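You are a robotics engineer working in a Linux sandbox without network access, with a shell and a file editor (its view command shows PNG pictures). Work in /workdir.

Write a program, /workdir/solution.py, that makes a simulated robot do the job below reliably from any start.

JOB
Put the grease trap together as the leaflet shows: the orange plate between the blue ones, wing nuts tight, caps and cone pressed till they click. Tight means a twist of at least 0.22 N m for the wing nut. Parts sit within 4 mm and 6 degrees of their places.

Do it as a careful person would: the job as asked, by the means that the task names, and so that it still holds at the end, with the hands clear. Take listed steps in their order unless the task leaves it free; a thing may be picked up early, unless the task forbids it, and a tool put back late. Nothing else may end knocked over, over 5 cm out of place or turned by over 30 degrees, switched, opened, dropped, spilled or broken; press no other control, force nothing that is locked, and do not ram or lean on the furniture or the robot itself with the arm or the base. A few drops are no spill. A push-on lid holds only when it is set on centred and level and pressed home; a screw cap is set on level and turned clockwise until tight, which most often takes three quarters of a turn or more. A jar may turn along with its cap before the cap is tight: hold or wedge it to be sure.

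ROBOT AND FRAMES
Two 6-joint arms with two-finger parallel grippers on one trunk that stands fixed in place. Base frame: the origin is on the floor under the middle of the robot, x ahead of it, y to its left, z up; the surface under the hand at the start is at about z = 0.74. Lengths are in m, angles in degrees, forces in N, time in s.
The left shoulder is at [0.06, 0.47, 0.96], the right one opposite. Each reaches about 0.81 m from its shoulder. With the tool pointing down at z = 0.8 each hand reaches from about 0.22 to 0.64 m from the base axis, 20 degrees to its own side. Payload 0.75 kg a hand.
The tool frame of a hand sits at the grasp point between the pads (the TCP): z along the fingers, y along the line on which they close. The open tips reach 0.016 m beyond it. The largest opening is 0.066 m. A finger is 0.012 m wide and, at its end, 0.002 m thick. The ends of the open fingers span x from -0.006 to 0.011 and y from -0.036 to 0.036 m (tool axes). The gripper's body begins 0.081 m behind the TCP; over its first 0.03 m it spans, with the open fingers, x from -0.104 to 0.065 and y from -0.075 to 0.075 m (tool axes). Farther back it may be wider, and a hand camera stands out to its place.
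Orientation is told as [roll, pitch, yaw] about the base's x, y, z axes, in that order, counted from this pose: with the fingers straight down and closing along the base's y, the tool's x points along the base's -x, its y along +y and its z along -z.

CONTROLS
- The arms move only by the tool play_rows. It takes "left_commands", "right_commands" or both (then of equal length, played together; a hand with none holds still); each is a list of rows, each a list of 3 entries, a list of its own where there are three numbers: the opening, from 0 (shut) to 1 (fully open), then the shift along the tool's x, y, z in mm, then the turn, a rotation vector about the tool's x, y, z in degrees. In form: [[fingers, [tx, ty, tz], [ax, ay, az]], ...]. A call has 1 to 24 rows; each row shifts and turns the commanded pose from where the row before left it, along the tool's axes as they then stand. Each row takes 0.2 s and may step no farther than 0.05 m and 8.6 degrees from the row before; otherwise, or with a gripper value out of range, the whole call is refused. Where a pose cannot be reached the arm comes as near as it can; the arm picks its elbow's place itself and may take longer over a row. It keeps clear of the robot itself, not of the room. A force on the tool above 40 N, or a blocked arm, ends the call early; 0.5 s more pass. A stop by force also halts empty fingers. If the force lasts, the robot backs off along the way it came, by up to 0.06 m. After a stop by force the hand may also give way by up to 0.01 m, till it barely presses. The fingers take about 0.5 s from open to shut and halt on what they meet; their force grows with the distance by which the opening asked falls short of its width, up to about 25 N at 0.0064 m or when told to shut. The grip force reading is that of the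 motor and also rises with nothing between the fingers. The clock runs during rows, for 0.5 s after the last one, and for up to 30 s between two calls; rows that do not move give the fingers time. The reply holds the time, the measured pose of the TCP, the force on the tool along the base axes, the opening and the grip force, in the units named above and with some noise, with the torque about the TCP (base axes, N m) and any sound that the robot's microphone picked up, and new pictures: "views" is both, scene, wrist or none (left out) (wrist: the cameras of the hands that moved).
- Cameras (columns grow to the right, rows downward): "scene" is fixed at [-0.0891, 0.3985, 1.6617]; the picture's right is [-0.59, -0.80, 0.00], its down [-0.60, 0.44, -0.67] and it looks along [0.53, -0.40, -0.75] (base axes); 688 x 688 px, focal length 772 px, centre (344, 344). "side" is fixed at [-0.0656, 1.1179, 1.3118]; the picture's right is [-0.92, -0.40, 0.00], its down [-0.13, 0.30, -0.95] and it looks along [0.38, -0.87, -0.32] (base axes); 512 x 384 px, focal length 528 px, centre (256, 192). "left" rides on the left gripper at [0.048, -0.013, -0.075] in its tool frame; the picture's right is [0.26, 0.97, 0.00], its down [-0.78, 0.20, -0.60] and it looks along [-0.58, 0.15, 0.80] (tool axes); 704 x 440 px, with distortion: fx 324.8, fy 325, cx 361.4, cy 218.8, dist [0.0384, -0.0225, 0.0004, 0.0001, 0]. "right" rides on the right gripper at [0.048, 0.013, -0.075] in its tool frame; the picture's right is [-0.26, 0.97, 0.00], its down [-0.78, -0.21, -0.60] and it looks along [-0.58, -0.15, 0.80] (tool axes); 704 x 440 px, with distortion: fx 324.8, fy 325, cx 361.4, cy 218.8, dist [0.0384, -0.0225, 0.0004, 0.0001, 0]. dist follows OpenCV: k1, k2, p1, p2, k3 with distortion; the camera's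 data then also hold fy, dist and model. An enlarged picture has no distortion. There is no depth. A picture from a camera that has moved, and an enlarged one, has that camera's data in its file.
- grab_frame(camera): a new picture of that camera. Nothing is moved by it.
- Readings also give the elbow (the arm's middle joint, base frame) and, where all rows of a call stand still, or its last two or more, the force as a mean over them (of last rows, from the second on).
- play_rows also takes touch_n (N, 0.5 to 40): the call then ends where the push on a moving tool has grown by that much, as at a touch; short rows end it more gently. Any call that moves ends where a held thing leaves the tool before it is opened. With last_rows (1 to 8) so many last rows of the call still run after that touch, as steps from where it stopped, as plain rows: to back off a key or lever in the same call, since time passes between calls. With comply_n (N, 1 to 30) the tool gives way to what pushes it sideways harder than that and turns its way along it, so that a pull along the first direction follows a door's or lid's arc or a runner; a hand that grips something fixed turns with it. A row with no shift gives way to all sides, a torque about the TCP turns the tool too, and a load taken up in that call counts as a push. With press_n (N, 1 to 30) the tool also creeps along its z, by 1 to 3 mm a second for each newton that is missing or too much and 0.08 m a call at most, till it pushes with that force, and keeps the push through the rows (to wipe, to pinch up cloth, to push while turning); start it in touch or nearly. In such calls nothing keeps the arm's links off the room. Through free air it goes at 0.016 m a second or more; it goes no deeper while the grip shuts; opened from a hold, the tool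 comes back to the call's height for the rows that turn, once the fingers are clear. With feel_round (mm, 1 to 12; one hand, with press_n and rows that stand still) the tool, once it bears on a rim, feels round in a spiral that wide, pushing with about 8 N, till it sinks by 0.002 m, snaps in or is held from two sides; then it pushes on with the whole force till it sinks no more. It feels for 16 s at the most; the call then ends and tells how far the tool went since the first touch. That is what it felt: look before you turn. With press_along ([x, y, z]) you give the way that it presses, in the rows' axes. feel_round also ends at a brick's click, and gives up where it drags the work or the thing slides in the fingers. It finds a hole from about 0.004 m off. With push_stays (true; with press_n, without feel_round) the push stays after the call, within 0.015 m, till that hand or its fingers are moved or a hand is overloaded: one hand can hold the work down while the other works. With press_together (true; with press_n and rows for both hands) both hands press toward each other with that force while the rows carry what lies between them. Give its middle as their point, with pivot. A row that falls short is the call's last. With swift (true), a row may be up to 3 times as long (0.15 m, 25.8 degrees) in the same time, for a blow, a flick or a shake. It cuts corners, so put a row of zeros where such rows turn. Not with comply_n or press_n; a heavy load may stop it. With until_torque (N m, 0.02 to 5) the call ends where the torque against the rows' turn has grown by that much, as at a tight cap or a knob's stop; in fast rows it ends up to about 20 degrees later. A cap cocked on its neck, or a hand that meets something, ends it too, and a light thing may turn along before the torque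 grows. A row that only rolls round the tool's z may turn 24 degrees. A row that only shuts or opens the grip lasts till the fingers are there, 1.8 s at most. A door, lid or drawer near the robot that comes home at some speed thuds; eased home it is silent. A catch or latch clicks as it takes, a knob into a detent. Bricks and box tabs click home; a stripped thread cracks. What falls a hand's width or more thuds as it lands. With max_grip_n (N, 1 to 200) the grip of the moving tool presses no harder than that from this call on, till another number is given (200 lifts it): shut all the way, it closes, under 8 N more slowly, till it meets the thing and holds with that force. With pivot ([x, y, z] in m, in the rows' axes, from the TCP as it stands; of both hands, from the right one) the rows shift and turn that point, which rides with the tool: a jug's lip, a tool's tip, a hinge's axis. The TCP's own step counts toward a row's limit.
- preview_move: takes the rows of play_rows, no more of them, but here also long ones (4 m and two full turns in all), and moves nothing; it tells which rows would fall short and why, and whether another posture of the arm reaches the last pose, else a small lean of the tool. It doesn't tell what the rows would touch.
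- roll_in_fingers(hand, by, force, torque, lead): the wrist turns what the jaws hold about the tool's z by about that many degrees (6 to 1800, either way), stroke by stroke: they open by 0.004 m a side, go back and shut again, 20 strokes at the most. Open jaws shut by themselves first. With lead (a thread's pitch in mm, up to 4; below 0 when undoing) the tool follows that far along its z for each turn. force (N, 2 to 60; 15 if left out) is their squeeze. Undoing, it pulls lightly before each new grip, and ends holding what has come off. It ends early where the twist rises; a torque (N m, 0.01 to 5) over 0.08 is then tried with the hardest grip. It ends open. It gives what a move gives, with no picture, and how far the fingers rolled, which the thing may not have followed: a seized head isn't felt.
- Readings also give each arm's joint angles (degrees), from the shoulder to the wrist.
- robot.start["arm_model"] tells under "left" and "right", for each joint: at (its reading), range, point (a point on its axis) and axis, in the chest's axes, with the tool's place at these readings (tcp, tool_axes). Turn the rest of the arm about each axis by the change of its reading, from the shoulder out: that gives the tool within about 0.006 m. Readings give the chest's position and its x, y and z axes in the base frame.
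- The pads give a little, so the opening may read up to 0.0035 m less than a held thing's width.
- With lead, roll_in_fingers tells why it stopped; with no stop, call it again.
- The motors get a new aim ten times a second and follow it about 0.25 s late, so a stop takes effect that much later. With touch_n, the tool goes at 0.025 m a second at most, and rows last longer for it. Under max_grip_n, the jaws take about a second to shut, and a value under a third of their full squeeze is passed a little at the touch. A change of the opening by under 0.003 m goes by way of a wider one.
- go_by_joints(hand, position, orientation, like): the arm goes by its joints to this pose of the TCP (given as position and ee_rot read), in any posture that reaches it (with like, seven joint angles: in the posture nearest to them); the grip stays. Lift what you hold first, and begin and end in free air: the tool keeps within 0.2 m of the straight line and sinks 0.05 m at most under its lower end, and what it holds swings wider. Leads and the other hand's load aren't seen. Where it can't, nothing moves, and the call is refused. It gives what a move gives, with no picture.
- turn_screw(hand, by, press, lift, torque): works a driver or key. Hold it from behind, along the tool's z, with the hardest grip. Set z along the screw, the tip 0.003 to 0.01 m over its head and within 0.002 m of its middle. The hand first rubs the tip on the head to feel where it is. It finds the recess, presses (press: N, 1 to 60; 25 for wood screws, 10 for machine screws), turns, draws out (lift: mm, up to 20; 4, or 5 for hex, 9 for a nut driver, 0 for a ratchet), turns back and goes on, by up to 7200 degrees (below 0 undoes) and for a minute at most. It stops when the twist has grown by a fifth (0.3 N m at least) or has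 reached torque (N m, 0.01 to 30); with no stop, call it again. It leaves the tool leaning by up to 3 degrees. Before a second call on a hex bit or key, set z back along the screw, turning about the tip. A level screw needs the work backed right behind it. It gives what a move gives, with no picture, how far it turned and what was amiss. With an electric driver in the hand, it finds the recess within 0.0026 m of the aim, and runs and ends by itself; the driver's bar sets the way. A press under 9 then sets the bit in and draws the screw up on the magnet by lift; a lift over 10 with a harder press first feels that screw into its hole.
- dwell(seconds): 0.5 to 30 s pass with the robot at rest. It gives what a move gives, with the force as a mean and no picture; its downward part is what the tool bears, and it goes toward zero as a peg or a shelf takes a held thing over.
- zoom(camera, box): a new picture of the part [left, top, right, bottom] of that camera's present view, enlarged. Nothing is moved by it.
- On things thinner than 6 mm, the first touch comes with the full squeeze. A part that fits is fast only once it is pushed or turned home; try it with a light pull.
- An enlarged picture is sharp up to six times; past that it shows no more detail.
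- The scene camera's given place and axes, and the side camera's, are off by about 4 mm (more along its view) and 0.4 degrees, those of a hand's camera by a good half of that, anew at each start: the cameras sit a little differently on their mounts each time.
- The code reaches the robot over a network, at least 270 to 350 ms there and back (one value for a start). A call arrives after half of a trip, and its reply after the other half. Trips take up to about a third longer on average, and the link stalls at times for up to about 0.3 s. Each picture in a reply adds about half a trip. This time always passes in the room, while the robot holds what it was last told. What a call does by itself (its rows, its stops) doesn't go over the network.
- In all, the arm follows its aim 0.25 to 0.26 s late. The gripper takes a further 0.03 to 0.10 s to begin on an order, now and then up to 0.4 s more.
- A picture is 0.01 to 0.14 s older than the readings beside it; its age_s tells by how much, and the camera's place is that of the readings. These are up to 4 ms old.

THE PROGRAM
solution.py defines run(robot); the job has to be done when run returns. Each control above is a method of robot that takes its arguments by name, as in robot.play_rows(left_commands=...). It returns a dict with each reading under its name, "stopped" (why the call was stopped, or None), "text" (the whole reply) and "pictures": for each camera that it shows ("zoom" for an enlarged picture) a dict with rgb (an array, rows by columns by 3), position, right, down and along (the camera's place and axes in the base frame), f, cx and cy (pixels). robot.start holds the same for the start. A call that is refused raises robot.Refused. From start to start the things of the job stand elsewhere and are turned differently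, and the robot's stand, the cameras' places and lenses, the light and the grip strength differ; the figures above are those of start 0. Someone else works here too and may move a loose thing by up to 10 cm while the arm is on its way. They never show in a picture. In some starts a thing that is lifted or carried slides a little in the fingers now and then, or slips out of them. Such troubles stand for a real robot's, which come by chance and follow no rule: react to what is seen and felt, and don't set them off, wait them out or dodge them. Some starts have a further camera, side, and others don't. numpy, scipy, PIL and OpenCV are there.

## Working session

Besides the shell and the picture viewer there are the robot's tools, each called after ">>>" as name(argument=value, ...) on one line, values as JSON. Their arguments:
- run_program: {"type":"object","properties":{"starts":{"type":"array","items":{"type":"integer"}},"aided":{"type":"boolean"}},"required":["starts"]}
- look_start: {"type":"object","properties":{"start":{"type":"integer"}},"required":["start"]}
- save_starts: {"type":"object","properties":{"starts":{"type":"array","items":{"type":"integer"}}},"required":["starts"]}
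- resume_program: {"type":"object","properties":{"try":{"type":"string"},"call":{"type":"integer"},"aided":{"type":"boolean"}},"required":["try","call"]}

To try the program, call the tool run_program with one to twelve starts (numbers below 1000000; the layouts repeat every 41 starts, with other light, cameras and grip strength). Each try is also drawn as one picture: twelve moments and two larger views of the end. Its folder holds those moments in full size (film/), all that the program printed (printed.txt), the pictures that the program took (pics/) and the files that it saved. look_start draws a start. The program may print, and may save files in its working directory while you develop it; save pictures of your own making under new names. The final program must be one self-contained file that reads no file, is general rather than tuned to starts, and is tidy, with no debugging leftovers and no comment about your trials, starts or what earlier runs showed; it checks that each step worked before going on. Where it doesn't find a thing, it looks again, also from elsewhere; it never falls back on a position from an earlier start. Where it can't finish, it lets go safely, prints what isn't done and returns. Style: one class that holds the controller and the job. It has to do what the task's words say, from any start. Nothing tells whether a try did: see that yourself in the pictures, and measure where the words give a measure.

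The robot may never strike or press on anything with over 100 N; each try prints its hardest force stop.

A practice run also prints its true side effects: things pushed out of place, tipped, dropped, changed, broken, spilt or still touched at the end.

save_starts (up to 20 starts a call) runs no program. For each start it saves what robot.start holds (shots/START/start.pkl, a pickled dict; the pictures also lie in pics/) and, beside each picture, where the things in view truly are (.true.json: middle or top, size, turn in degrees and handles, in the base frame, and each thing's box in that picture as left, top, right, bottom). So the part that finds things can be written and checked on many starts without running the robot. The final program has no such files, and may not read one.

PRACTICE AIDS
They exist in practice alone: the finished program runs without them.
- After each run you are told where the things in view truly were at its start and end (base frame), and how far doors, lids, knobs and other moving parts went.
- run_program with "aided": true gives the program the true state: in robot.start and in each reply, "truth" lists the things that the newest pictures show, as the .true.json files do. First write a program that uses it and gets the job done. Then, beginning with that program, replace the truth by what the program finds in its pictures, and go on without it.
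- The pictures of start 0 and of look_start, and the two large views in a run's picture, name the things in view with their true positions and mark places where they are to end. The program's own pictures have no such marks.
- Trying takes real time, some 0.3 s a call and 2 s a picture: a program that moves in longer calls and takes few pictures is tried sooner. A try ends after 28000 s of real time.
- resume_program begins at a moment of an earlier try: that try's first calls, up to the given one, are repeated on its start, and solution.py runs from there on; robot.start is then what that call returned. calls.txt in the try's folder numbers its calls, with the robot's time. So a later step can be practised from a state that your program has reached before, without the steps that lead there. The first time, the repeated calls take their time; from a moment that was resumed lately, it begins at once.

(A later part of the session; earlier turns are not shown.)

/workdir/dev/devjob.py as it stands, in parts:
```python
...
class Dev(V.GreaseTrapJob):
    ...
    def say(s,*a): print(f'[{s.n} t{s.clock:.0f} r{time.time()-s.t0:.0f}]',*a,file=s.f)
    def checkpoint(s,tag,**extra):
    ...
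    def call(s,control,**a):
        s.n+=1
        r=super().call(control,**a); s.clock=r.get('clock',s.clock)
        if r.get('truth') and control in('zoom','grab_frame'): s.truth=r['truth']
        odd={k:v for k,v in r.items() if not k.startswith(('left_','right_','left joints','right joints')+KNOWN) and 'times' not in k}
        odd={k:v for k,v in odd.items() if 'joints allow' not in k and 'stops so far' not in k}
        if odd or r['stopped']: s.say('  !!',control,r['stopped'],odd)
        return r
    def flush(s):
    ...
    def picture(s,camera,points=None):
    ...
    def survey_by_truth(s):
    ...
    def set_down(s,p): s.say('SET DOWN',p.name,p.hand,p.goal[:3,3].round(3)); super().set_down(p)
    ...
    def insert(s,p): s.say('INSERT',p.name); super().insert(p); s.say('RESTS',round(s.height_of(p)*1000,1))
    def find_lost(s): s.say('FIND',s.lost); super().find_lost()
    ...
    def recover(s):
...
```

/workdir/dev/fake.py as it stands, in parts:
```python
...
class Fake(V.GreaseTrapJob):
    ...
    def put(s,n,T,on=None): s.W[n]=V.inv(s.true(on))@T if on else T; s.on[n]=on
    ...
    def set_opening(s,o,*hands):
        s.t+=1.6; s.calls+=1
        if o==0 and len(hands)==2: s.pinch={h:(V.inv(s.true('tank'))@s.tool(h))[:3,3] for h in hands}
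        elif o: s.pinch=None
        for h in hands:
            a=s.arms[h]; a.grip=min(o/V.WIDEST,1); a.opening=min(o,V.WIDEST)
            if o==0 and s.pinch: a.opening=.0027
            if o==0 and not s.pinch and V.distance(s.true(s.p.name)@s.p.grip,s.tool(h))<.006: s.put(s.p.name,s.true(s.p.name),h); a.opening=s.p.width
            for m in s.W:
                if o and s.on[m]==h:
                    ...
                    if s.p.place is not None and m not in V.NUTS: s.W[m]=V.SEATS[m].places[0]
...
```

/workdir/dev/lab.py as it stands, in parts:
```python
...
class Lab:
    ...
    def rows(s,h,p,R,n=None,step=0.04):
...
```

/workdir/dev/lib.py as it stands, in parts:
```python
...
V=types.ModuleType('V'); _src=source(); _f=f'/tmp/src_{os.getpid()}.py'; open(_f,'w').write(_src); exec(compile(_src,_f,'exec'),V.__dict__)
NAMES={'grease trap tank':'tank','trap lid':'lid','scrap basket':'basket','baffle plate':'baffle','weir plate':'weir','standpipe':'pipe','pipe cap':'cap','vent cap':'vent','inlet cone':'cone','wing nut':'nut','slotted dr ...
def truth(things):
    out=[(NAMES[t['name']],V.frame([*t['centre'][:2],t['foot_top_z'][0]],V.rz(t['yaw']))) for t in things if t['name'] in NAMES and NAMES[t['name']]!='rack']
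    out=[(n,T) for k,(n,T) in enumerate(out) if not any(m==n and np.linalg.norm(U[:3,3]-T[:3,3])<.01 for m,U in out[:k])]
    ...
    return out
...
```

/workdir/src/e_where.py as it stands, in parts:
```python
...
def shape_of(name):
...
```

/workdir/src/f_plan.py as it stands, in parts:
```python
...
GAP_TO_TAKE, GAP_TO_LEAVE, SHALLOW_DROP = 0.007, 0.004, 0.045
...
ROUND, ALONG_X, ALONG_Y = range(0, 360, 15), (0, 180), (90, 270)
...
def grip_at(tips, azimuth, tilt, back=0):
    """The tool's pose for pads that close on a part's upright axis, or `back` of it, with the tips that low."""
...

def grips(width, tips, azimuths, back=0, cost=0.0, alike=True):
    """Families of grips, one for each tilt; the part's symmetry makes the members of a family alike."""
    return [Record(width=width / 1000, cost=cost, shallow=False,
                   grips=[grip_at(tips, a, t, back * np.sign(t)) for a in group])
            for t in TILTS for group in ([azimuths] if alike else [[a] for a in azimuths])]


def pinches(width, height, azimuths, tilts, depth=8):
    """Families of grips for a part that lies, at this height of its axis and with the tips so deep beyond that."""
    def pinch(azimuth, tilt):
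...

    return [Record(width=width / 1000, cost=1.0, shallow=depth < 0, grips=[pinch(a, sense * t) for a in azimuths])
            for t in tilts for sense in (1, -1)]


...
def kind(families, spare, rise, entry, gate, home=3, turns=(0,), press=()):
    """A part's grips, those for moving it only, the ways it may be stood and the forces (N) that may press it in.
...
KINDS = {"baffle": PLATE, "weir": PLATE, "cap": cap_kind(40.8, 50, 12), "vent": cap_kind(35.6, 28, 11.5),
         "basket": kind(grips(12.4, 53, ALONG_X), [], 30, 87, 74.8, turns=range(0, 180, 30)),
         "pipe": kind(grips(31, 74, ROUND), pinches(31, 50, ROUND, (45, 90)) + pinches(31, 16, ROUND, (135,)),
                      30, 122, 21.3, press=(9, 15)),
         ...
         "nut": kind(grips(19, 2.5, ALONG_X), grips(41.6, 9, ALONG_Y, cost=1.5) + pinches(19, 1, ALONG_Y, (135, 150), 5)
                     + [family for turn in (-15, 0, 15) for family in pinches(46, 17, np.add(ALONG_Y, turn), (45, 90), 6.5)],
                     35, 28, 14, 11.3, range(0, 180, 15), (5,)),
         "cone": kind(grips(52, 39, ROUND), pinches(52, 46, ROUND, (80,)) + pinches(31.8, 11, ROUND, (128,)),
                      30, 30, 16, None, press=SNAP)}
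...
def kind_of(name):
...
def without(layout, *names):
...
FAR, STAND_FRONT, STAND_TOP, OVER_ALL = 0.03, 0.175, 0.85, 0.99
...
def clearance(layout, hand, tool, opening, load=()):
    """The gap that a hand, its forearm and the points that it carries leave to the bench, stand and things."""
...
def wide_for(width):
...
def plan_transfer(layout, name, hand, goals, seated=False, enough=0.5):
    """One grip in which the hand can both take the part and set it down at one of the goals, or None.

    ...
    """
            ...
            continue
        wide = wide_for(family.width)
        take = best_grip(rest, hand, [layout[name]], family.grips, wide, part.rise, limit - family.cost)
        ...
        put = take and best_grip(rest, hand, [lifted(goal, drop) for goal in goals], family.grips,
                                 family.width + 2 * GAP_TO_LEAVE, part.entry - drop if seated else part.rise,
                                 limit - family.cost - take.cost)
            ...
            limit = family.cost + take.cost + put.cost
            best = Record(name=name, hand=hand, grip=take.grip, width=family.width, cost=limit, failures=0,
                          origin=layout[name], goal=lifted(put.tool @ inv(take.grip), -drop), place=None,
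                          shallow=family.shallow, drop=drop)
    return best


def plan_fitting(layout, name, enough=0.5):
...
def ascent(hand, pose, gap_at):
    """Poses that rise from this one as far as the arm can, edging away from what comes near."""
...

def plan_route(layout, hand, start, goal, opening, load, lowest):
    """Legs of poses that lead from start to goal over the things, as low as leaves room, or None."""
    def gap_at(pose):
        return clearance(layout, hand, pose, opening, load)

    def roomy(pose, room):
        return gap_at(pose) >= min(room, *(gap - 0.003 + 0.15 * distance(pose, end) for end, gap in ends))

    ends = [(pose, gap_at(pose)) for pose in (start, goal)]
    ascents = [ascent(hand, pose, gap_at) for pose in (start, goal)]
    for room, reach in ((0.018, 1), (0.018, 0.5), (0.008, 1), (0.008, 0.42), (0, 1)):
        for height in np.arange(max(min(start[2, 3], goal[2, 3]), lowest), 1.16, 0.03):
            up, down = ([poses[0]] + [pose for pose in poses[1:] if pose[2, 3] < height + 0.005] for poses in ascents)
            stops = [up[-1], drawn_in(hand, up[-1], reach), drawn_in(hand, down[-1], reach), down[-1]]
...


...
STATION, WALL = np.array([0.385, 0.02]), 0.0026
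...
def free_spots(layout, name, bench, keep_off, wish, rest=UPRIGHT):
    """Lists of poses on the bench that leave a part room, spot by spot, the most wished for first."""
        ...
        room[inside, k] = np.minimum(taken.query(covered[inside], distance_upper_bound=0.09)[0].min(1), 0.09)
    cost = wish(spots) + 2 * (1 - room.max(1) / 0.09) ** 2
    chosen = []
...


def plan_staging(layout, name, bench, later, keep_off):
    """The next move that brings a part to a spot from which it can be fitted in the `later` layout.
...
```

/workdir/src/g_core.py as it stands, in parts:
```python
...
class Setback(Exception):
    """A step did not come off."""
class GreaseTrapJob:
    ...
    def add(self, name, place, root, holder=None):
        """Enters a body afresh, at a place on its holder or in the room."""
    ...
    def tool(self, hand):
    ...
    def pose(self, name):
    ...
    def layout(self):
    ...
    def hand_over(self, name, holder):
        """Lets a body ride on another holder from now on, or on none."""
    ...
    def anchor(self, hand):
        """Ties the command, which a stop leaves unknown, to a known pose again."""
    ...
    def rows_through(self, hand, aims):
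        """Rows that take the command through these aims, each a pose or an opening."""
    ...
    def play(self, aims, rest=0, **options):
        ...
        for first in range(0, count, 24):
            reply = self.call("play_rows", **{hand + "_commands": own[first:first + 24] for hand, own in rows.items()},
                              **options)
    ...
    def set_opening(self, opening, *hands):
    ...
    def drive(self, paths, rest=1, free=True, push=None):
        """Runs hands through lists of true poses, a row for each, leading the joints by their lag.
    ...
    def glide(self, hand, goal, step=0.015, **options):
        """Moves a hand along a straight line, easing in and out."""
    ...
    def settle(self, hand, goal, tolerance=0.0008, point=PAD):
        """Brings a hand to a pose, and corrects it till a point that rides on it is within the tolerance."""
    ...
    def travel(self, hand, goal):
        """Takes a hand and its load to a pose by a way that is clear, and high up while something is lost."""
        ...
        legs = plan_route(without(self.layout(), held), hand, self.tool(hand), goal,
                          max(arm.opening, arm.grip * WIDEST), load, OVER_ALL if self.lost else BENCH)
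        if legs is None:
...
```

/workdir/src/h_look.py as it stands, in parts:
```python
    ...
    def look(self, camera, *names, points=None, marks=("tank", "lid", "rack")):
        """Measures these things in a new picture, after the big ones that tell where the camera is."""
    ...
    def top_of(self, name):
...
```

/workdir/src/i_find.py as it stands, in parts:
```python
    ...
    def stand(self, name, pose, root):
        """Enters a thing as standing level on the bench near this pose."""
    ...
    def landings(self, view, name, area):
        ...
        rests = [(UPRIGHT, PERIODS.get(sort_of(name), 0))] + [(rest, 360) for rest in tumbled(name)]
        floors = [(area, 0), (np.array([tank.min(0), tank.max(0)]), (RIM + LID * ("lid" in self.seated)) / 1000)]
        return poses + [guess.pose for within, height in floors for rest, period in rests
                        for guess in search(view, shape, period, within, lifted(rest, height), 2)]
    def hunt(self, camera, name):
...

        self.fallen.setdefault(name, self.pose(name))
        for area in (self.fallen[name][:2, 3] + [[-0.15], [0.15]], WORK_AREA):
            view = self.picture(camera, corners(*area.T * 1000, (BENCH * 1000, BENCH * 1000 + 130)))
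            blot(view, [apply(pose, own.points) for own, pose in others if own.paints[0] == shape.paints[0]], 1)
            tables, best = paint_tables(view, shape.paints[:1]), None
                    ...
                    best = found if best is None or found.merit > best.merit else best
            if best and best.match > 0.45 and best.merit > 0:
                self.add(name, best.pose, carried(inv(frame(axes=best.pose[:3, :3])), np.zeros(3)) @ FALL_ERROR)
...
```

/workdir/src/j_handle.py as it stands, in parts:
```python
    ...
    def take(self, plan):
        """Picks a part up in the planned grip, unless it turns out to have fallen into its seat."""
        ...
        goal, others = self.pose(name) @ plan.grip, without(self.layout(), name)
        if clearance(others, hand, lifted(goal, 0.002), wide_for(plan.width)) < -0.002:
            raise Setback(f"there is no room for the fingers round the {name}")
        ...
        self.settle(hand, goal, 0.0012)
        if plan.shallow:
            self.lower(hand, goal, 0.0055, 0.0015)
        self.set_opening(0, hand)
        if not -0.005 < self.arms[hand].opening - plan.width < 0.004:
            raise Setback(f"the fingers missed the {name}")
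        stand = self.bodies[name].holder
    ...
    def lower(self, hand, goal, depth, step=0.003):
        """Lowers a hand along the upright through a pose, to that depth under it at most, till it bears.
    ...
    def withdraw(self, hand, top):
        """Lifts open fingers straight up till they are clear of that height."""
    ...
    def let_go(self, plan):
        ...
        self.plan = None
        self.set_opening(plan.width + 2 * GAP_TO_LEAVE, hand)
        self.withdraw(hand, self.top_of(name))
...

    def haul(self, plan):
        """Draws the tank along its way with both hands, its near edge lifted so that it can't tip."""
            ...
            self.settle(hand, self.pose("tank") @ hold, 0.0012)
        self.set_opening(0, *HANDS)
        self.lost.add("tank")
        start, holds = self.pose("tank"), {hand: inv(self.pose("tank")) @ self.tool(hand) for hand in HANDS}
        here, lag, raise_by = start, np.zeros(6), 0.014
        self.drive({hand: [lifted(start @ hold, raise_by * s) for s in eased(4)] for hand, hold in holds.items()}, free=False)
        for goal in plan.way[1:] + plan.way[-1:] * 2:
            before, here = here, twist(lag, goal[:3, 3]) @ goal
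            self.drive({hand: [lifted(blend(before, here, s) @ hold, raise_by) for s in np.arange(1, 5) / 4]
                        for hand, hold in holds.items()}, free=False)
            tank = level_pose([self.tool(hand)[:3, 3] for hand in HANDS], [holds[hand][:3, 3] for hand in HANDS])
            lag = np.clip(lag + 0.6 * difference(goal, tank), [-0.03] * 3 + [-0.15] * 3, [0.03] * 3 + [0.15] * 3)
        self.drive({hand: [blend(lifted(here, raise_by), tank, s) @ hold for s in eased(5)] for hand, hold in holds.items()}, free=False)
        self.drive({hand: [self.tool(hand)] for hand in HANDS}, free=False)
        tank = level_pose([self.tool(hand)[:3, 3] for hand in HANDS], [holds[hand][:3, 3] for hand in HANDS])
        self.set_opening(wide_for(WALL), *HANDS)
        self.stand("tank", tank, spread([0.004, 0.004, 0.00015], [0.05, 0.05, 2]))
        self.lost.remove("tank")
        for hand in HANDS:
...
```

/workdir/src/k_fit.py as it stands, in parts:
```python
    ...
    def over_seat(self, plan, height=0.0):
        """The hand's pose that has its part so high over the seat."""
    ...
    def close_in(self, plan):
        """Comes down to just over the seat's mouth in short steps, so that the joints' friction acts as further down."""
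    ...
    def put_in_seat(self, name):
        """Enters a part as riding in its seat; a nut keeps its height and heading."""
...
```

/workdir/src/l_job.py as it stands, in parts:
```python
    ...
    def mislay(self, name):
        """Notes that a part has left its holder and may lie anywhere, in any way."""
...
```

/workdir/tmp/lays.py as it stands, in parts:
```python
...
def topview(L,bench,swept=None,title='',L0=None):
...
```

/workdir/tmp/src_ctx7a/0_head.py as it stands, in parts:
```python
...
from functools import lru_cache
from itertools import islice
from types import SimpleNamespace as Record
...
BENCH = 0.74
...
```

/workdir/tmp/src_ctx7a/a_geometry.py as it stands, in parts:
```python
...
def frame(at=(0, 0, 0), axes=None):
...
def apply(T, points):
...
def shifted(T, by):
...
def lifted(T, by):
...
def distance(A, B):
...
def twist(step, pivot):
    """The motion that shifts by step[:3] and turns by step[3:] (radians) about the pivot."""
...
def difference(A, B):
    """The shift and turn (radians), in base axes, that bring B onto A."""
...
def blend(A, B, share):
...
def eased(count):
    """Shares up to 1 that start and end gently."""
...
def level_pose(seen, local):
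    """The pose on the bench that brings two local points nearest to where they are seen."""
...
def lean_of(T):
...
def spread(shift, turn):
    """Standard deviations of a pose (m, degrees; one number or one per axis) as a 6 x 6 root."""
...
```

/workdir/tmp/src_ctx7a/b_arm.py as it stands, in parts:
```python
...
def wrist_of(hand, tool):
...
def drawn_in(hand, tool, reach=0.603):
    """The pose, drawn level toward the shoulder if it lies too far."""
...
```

```bash
cd /workdir && cp -r src tmp/src_ctx8a && python - <<'E'
import re
def sub(f,a,b,n=1):
    s=open(f).read(); assert s.count(a)>=1,(f,a); 
    assert n==0 or s.count(a)==n,(f,a,s.count(a)); open(f,'w').write(s.replace(a,b))
P='src/f_plan.py'
sub(P,'''def grips(width, tips, azimuths, back=0, cost=0.0, alike=True):
    """Families of grips, one for each tilt; the part's symmetry makes the members of a family alike."""
    return [Record(width=width / 1000, cost=cost, shallow=False,
                   grips=[grip_at(tips, a, t, back * np.sign(t)) for a in group])
            for t in TILTS for group in ([azimuths] if alike else [[a] for a in azimuths])]
''','''def grips(width, tips, azimuths, back=0, cost=0.0, alike=True, deep=0, span=0):
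    """Families of grips, one for each tilt; the part's symmetry makes the members of a family alike.

    The fingers go on by `deep` along their own length, past something as wide as `span`.
    """
    return [Record(width=width / 1000, span=max(span, width) / 1000, cost=cost, shallow=False,
                   grips=[grip_at(tips, a, t, back * np.sign(t)) @ frame([0, 0, deep / 1000]) for a in group])
            for t in TILTS for group in ([azimuths] if alike else [[a] for a in azimuths])]
''')
sub(P,'def pinches(width, height, azimuths, tilts, depth=8):','def pinches(width, height, azimuths, tilts, depth=8, span=0):')
sub(P,'''    return [Record(width=width / 1000, cost=1.0, shallow=depth < 0, grips=[pinch(a, sense * t) for a in azimuths])
            for t in tilts for sense in (1, -1)]''','''    return [Record(width=width / 1000, span=max(span, width) / 1000, cost=1.0, shallow=depth < 0,
                   grips=[pinch(a, sense * t) for a in azimuths]) for t in tilts for sense in (1, -1)]''')
sub(P,'''kind(grips(12.4, 53, ALONG_X), [],''','''kind(grips(12.4, 45, ALONG_X) + grips(12.4, 53, ALONG_X, cost=0.7), [],''')
sub(P,'''kind(grips(31, 74, ROUND), pinches''','''kind(grips(37, 63, ROUND, deep=12, span=39.2) + grips(31, 74, ROUND, cost=3.0),
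                      pinches''')
sub(P,'pinches(46, 17, np.add(ALONG_Y, turn), (45, 90), 6.5)','pinches(41.6, 17, np.add(ALONG_Y, turn), (45, 90), 6.5, 46)')
sub(P,'kind(grips(52, 39, ROUND),','kind(grips(51, 31, ROUND, span=52),')
sub(P,'wide = wide_for(family.width)','wide = wide_for(family.span)')
sub(P,'family.width + 2 * GAP_TO_LEAVE','family.span + 2 * GAP_TO_LEAVE')
sub(P,'''grip=take.grip, width=family.width, cost=limit, failures=0,
                          origin=layout[name], goal=lifted(put.tool @ inv(take.grip), -drop), place=None,
                          shallow=family.shallow, drop=drop)''','''grip=take.grip, family=family, cost=limit, failures=0, drop=drop,
                          origin=layout[name], goal=lifted(put.tool @ inv(take.grip), -drop), place=None)''')
sub(P,'''def plan_route(layout, hand, start, goal, opening, load, lowest):
    """Legs of poses that lead from start to goal over the things, as low as leaves room, or None."""
    def gap_at(pose):
        return clearance(layout, hand, pose, opening, load)

    def roomy(pose, room):
        return gap_at(pose) >= min(room, *(gap - 0.003 + 0.15 * distance(pose, end) for end, gap in ends))

    ends = [(pose, gap_at(pose)) for pose in (start, goal)]
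    ascents = [ascent(hand, pose, gap_at) for pose in (start, goal)]
    for room, reach in ((0.018, 1), (0.018, 0.5), (0.008, 1), (0.008, 0.42), (0, 1)):
        for height in np.arange(max(min(start[2, 3], goal[2, 3]), lowest), 1.16, 0.03):
''','''def inset(area, spots):
    """How far spots lie inside an area."""
    return np.minimum(spots[..., :2] - area[0], area[1] - spots[..., :2]).min(-1)


def plan_route(layout, hand, start, goal, opening, load, lowest, bench):
    """Legs of poses that lead from start to goal, as low as leaves room and with a load over the bench, or None."""
    def gap_at(pose):
        return clearance(layout, hand, pose, opening, load)

    def roomy(pose, room):
        if load and room and inset(bench, pose[:3, 3]) < min(4 * room, *(inset(bench, end[:3, 3]) - 0.01 for end, _ in ends)):
            return False
        return gap_at(pose) >= min(room, *(gap - 0.003 + 0.15 * distance(pose, end) for end, gap in ends))

    ends = [(pose, gap_at(pose)) for pose in (start, goal)]
    ascents = [ascent(hand, pose, gap_at) for pose in (start, goal)]
    for room, reaches in ((0.018, (1, 0.54, 0.49, 0.44) if load else (1, 0.5)), (0.008, (1, 0.42)), (0, (1,))):
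        for height, reach in product(np.arange(max(min(start[2, 3], goal[2, 3]), lowest), 1.16, 0.03), reaches):
''')
sub('src/0_head.py','import islice','import islice, product')
sub(P,'''cost = wish(spots) + 2 * (1 - room.max(1) / 0.09) ** 2''','''cost = wish(spots) + 2 * (1 - room.max(1) / 0.09) ** 2 + 2 * np.maximum(1 - inset(bench, spots) / 0.12, 0) ** 2''')
sub('src/g_core.py','load, OVER_ALL if self.lost else BENCH)','load, OVER_ALL if self.lost else BENCH, self.bench)')
J='src/j_handle.py'
sub(J,'wide_for(plan.width)','wide_for(plan.family.span)',2)
sub(J,'if plan.shallow:','if plan.family.shallow:')
sub(J,'''        if not -0.005 < self.arms[hand].opening - plan.width < 0.004:
''','''        if not -0.005 < self.arms[hand].opening - plan.family.width < 0.004:
            plan.family.cost += 1.0
''')
sub(J,'plan.width + 2 * GAP_TO_LEAVE','plan.family.span + 2 * GAP_TO_LEAVE')
sub(J,'''        self.set_opening(0, *HANDS)
        self.lost.add("tank")
        start, holds = self.pose("tank"), {hand: inv(self.pose("tank")) @ self.tool(hand) for hand in HANDS}
        here, lag, raise_by = start, np.zeros(6), 0.014
        self.drive({hand: [lifted(start @ hold, raise_by * s) for s in eased(4)] for hand, hold in holds.items()}, free=False)
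        for goal in plan.way[1:] + plan.way[-1:] * 2:
            before, here = here, twist(lag, goal[:3, 3]) @ goal
            self.drive({hand: [lifted(blend(before, here, s) @ hold, raise_by) for s in np.arange(1, 5) / 4]
                        for hand, hold in holds.items()}, free=False)
            tank = level_pose([self.tool(hand)[:3, 3] for hand in HANDS], [holds[hand][:3, 3] for hand in HANDS])
            lag = np.clip(lag + 0.6 * difference(goal, tank), [-0.03] * 3 + [-0.15] * 3, [0.03] * 3 + [0.15] * 3)
        self.drive({hand: [blend(lifted(here, raise_by), tank, s) @ hold for s in eased(5)] for hand, hold in holds.items()}, free=False)
        self.drive({hand: [self.tool(hand)] for hand in HANDS}, free=False)
        tank = level_pose([self.tool(hand)[:3, 3] for hand in HANDS], [holds[hand][:3, 3] for hand in HANDS])
        self.set_opening(wide_for(WALL), *HANDS)
        self.stand("tank", tank, spread([0.004, 0.004, 0.00015], [0.05, 0.05, 2]))
''','''        self.set_opening(0, *HANDS)
        self.lost.add("tank")
        here, holds = self.pose("tank"), {hand: inv(self.pose("tank")) @ self.tool(hand) for hand in HANDS}
        lag, most = np.zeros(6), np.repeat([0.03, 0.15], 3)
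        for goal in [here, *plan.way[1:], *plan.way[-1:] * 2]:
            before, here = here, lifted(twist(lag, goal[:3, 3]) @ goal, 0.014)
            self.pull(holds, before, here)
            lag = np.clip(lag + 0.6 * difference(goal, self.pose("tank")), -most, most)
        self.pull(holds, here, self.pose("tank"))
        self.drive({hand: [self.tool(hand)] for hand in HANDS}, free=False)
        self.set_opening(wide_for(WALL), *HANDS)
''')
sub(J,'''    def haul(self, plan):''','''    def pull(self, holds, start, goal):
        """Takes the tank that both hands pinch a step on; a nearly stretched arm goes slowly and may need fresh starts."""
        for _ in range(6):
            stretched = max(np.linalg.norm(wrist_of(hand, self.tool(hand))) for hand in HANDS) > 0.575
            shares = eased(10) if stretched else np.arange(1, 5) / 4
            try:
                self.drive({hand: [blend(start, goal, s) @ holds[hand] for s in shares] for hand in HANDS}, free=False)
                return
            except Setback:
                if min(arm.opening for arm in self.arms.values()) < WALL / 2:
                    raise
                for hand in HANDS:
                    self.anchor(hand)
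            finally:
                start = level_pose(*zip(*[(self.tool(hand)[:3, 3], holds[hand][:3, 3]) for hand in HANDS]))
                self.stand("tank", start, spread([0.004, 0.004, 0.00015], [0.05, 0.05, 2]))
        raise Setback("the tank doesn't follow")

    def haul(self, plan):''')
I='src/i_find.py'
sub(I,'''        floors = [(area, 0), (np.array([tank.min(0), tank.max(0)]), (RIM + LID * ("lid" in self.seated)) / 1000)]
''','''        floors = [(area, 0)]
        if "lid" in self.seated or shape.radius > 0.06:
            floors.append((np.array([tank.min(0), tank.max(0)]), (RIM + LID * ("lid" in self.seated)) / 1000))
''')
sub(I,'''        self.fallen.setdefault(name, self.pose(name))
        for area in (self.fallen[name][:2, 3] + [[-0.15], [0.15]], WORK_AREA):
''','''        self.fallen.setdefault(name, self.pose(name))
        whole = self.bench + [[0, 0], [0.15, 0]]
        for area in (np.clip(self.fallen[name][:2, 3] + [[-0.15], [0.15]], *whole), whole):
''')
sub(I,'best.match > 0.45 and best.merit > 0','best.match > 0.5 and best.merit > 0')
sub('dev/fake.py','a.opening=s.p.width','a.opening=s.p.family.width')
E
grep -n "plan.width\|plan.shallow" src/*.py dev/*.py; cat tmp/lays.py | head -40
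```

```text
import sys; sys.path.insert(0,'/workdir/dev')
from lib import *
D=pickle.load(open('/workdir/tmp/truths.pkl','rb'))
def layout(st):
    T=truth(D[st%41]); L={}
    if st%41==35: T.append(('tank',V.frame([.635,-.05,.74],V.rz(-90))))
    for n,t in T:
        if n not in('baffle','nut'): L[n]=t
    b=sorted([t for n,t in T if n=='baffle'],key=lambda t:V.distance(t,L['weir'])); L['baffle in'],L['baffle out']=b[1],b[0]
    b=sorted([t for n,t in T if n=='nut'],key=lambda t:np.linalg.norm(t[:3,3]-V.SHOULDER['left'])); L['nut in'],L['nut out']=b
    return L
def tilt(T): return round(np.degrees(np.arccos(-T[2,2])))
def topview(L,bench,swept=None,title='',L0=None):
    s=500; im=np.full((int(.75*s),int(1.7*s),3),40,np.uint8)
    P=lambda p:np.stack([(.8-p[...,1])*s,(.9-p[...,0])*s],-1).astype(int)
    cv2.rectangle(im,tuple(P(bench[0])),tuple(P(bench[1])),(90,90,90),-1)
    def dots(p,c):
        q=P(p); q=q[(q>=0).all(1)&(q<im.shape[1::-1]).all(1)]; im[q[:,1],q[:,0]]=c
    if swept is not None: dots(swept[swept[:,2]<.865],(130,110,130))
    for n,t in L.items():
        sh=V.shape_of(n); dots(V.apply(t,sh.tree.data),V.PAINTS[sh.paints[0]][::-1] if n not in('tank','cone') else (200,200,170))
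        if L0 and V.distance(L0[n],t)>.001: cv2.line(im,tuple(P(L0[n][:3,3])),tuple(P(t[:3,3])),(0,255,255))
    for h in V.HANDS:
        for r in(.3,.6): cv2.circle(im,tuple(P(V.SHOULDER[h])),int(r*s),(0,120,0))
    cv2.putText(im,title,(5,20),0,.7,(255,255,255)); return im
```

```bash
cd /workdir && cat > dev/exp1.py <<'E'
import sys; sys.path.insert(0,'/workdir/dev')
from devjob import *
import traceback
class X(Dev):
    def true(s,name,camera=None,near=None):
        if camera: s.call('grab_frame',camera=camera)
        c=[x for x in s.truth if NAMES.get(x['name'])==name.split()[0]]
        at=s.pose(name)[:3,3] if near is None else near
        return min(c,key=lambda x:np.linalg.norm(x['centre']-at)) if c else None
    def tell(s,tag,name,h):
        x=s.true(name,h); y=s.true(V.SEATS[name].host)
        rel=None
        if x and y:
            seat=V.SEATS[name].places[0][0,3]; a=np.radians(y['yaw']); rel=(np.array(x['centre'])-y['centre']-seat*np.array([np.cos(a),np.sin(a),0]))*1000
        s.say('TRUE',tag,name,x and (x['centre'],x['tilt'],x['foot_top_z']),'rel',rel,'host',y and (y['centre'],y['yaw'],y['tilt']),'clicks',s.clicks,s.pops)
    pops=0
    def call(s,c,**a):
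        r=super().call(c,**a); s.pops+='pop' in str(r.get('heard')); return r
    def push(s,h,goal,step,most):
        c=s.clicks
        for d in np.arange(step,most+1e-6,step):
            s.drive({h:[V.lifted(goal,-d)]},free=False,rest=2)
            if s.clicks>c: s.say('SNAP at depth',round(d*1000,1)); return True
        s.say('NO SNAP'); return False
    def pull_off(s,h,n):
        p=s.pops; g=s.tool(h)
        for d in np.arange(.002,.0201,.002):
            s.drive({h:[V.lifted(g,d)]},free=False,rest=2)
            if s.pops>p: s.say('POP at',round(d*1000,1)); return True
        s.tell('pulled',n,h); s.say('NO POP')
        s.drive({h:[g]},free=False); return False
    def set_on(s,plan):
        h,n=plan.hand,plan.name
        s.travel(h,s.over_seat(plan,V.kind_of(n).entry)); s.look(h,V.SEATS[n].host,n,marks=())
        for k in range(3):
            s.close_in(plan); r=s.lower(h,s.over_seat(plan,.001),.003); s.say('lowered to',round(r*1000,1))
            if r<.004: return
            s.glide(h,s.over_seat(plan,V.kind_of(n).gate+.008),.008,free=False)
    def snaps(s,n):
        plan=V.plan_fitting(s.layout(),n); h=plan.hand
        s.take(plan); s.set_on(plan); s.tell('set on',n,h)
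        s.drive({h:[s.tool(h)]},free=False); s.hand_over(n,None); s.set_opening(plan.family.span+.008,h); s.tell('released',n,h)
        s.checkpoint('released '+n)
        grip=s.tool(h)
        def regrip():
            s.drive({h:[grip]},rest=2); s.set_opening(0,h)
        for tag,side in (('radial',(1,0)),('tangential',(0,1)),('none',(0,0))):
            regrip(); s.tell('regripped',n,h)
            az=np.degrees(np.arctan2(*(grip[:3,3]-V.SHOULDER[h])[1::-1])); off=V.rz(az)@np.r_[side[0]*.003,side[1]*.012,0]
            s.say('PUSH',tag); ok=s.push(h,V.shifted(s.tool(h),off),.0015,.012); s.tell('pushed',n,h)
            s.drive({h:[s.tool(h)]},free=False)
            if ok and not s.pull_off(h,n): break
            s.lower(h,grip,.002); s.drive({h:[s.tool(h)]},free=False); s.set_opening(plan.family.span+.008,h); s.tell('released',n,h)
        s.drive({h:[s.tool(h)]},free=False); s.set_opening(plan.family.span+.008,h)
        s.put_in_seat(n); s.plan=None; s.withdraw(h,s.top_of(n)); s.look(h,n); s.tell('withdrawn',n,h)
        if n!='cone':
            s.arms[h].grip=0; R=grip[:3,:3]; tips=V.TIPS*[1,0,1]; low=tips[np.argmin((tips@R.T)[:,2])] if V.lean_of(grip)<175 else tips.mean(0)
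            top=V.apply(s.pose(n),[0,0,V.shape_of(n).high[2]]); goal=V.frame(top-R@low,R)
            s.set_opening(0,h); s.settle(h,V.lifted(goal,.005),.001,low); r=s.lower(h,goal,.003); s.say('POKE from',round(r*1000,1))
            s.push(h,s.tool(h),.0015,.012); s.glide(h,V.lifted(goal,.02)); s.set_opening(.066,h); s.glide(h,V.lifted(goal,.035)); s.look(h,n); s.tell('poked',n,h)
    # ---- drops
    def drops(s,n,trials):
        home=s.pose(n)
        for height,speed in trials:
            L=s.layout(); h=min(V.HANDS,key=lambda h:V.distance(L[n],V.frame(V.SHOULDER[h])))
            wish=lambda p:(np.abs(np.linalg.norm(p-V.SHOULDER[h][:2],axis=1)-.44)/.1)**2+8*np.maximum(1-V.inset(s.bench,p)/.16,0)**2
            plan=None
            for goals in V.islice(V.free_spots(L,n,s.bench,[],wish),5):
                plan=V.plan_transfer(L,n,h,goals)
                if plan: break
            if not plan: s.say('no plan',n); return
            s.take(plan); s.plan=None
            over=V.lifted(plan.goal@V.inv(s.bodies[n].place),height)
            step=np.array([0,speed*.2,0])*V.SIDE[h]
            s.travel(h,V.shifted(over,-2*step))
            a=s.arms[h]; rows=s.rows_through(h,[V.shifted(a.aim,step*k) for k in (1,2,3,4)])
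            for r in rows[2:]: r[0]=1.0
            a.grip=1.0; s.call('play_rows',**{h+'_commands':rows+[[1.0,[0,0,0],[0,0,0]]]*5})
            s.add(n,V.lifted(plan.goal,height),V.FIND_ERROR)
            s.glide(h,V.drawn_in(h,V.lifted(s.tool(h),.04),V.REACH),rest=5)
            x=s.true(n,h) or s.true(n,'scene')
            s.say('DROP',n,'height',height,'speed',speed,'->',x and (np.round((np.array(x['centre'])-plan.goal[:3,3])*1000),x['tilt'],x['foot_top_z'],x['yaw']))
            if x and x['tilt']<5 and x['foot_top_z'][0]<.745:
                s.stand(n,V.frame(x['centre'],V.rz(x['yaw'])),V.SET_ERROR); continue
            s.checkpoint('fallen '+n); s.mislay(n)
            if not s.right(n): return
        plan=V.plan_transfer(s.layout(),n,h,[home]) 
        if plan: s.take(plan); s.set_down(plan)
    def right(s,n):
        for k in range(7):
            try:
                if n in s.lost: s.find_lost()
                x=s.true(n); s.say('FOUND',n,V.apply(s.pose(n),V.shape_of(n).middle).round(3),round(V.lean_of(s.pose(n))),x and (x['centre'],x['tilt']))
                if V.lean_of(s.pose(n))<5: s.fallen.pop(n,None); return True
                L=s.layout(); later=V.without(L,n)|{'tank':V.frame([.385,.02,.74],V.rz(-90))}
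                plan=V.plan_staging(L,n,s.bench,{m:p for m,p in later.items() if m in('tank','rack','lid')},[])
                if plan is None: s.say('NO RIGHTING PLAN'); return False
                s.take(plan); s.set_down(plan); s.tell('set down',n,plan.hand)
            except V.Setback as e: s.say('SETBACK',e); s.recover()
        return False
def run(robot):
    s=X(robot)
    try:
        for h in V.HANDS: s.picture(h)
        s.survey_by_truth()
        if s.pose('tank')[0,3]<.6:
            jobs=[(s.snaps,n) for n in ('vent','cone')]
        else:
            T=[(.035,.1),(.06,.2),(.11,.2)]
            jobs=[(s.drops,n,T) for n in ('cone','cap','nut out','basket','pipe')]
        for f,*a in jobs:
            try: f(*a)
            except V.Setback as e: s.say('SETBACK out',e); s.recover()
            except Exception: s.say(traceback.format_exc()); break
    finally: s.flush()
E
cat > solution.py <<'E'
import sys; sys.path.insert(0,'/workdir/dev')
from exp1 import run
E
OMP_NUM_THREADS=1 python - <<'E'
import sys; sys.path.insert(0,'dev'); sys.path.insert(0,'tmp')
from lib import *
import lays,exp1
L=lays.layout(20)
for n in('vent','cone'):
    p=V.plan_fitting(L,n); print(n,p and (p.cost,180-V.lean_of(p.goal@p.grip),p.goal[:3,3]))
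L=lays.layout(19); xt,yt=L['tank'][:2,3]; B=np.array([[xt-.29,yt-.70],[xt+.12,yt+.70]])
for n in ('cone','cap','nut out','basket','pipe'):
    h=min(V.HANDS,key=lambda h:V.distance(L[n],V.frame(V.SHOULDER[h])))
    wish=lambda p:(np.abs(np.linalg.norm(p-V.SHOULDER[h][:2],axis=1)-.44)/.1)**2+8*np.maximum(1-V.inset(B,p)/.16,0)**2
    for goals in V.islice(V.free_spots(L,n,B,[],wish),2):
        p=V.plan_transfer(L,n,h,goals); print(n,h,p and (round(p.cost,1),round(180-V.lean_of(p.goal@p.grip)),p.goal[:3,3],p.family.width))
cv2.imwrite('tmp/m.png',lays.topview(L,B))
E
```

```text
vent (np.float64(1.3323371158526955), 0.0, array([ 0.59, -0.32,  0.74]))
cone (np.float64(0.02807303164977435), 0.0, array([ 0.4 , -0.3 ,  0.74]))
cone right (np.float64(0.0), 0, array([ 0.51, -0.64,  0.74]), 0.051)
cone right (np.float64(0.0), 0, array([ 0.47, -0.66,  0.74]), 0.051)
cap right (np.float64(0.3), 0, array([ 0.51, -0.64,  0.74]), 0.040799999999999996)
cap right (np.float64(0.3), 0, array([ 0.49, -0.3 ,  0.74]), 0.040799999999999996)
nut out right (np.float64(0.0), 0, array([ 0.51, -0.64,  0.74]), 0.019)
nut out right (np.float64(0.0), 0, array([ 0.51, -0.6 ,  0.74]), 0.019)
basket left (np.float64(0.6), 10, array([0.51, 0.44, 0.74]), 0.0124)
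basket left (np.float64(0.7), 10, array([0.51, 0.4 , 0.74]), 0.0124)
pipe right (np.float64(0.0), 0, array([ 0.51, -0.64,  0.74]), 0.037)
pipe right (np.float64(0.0), 0, array([ 0.49, -0.3 ,  0.74]), 0.037)
```

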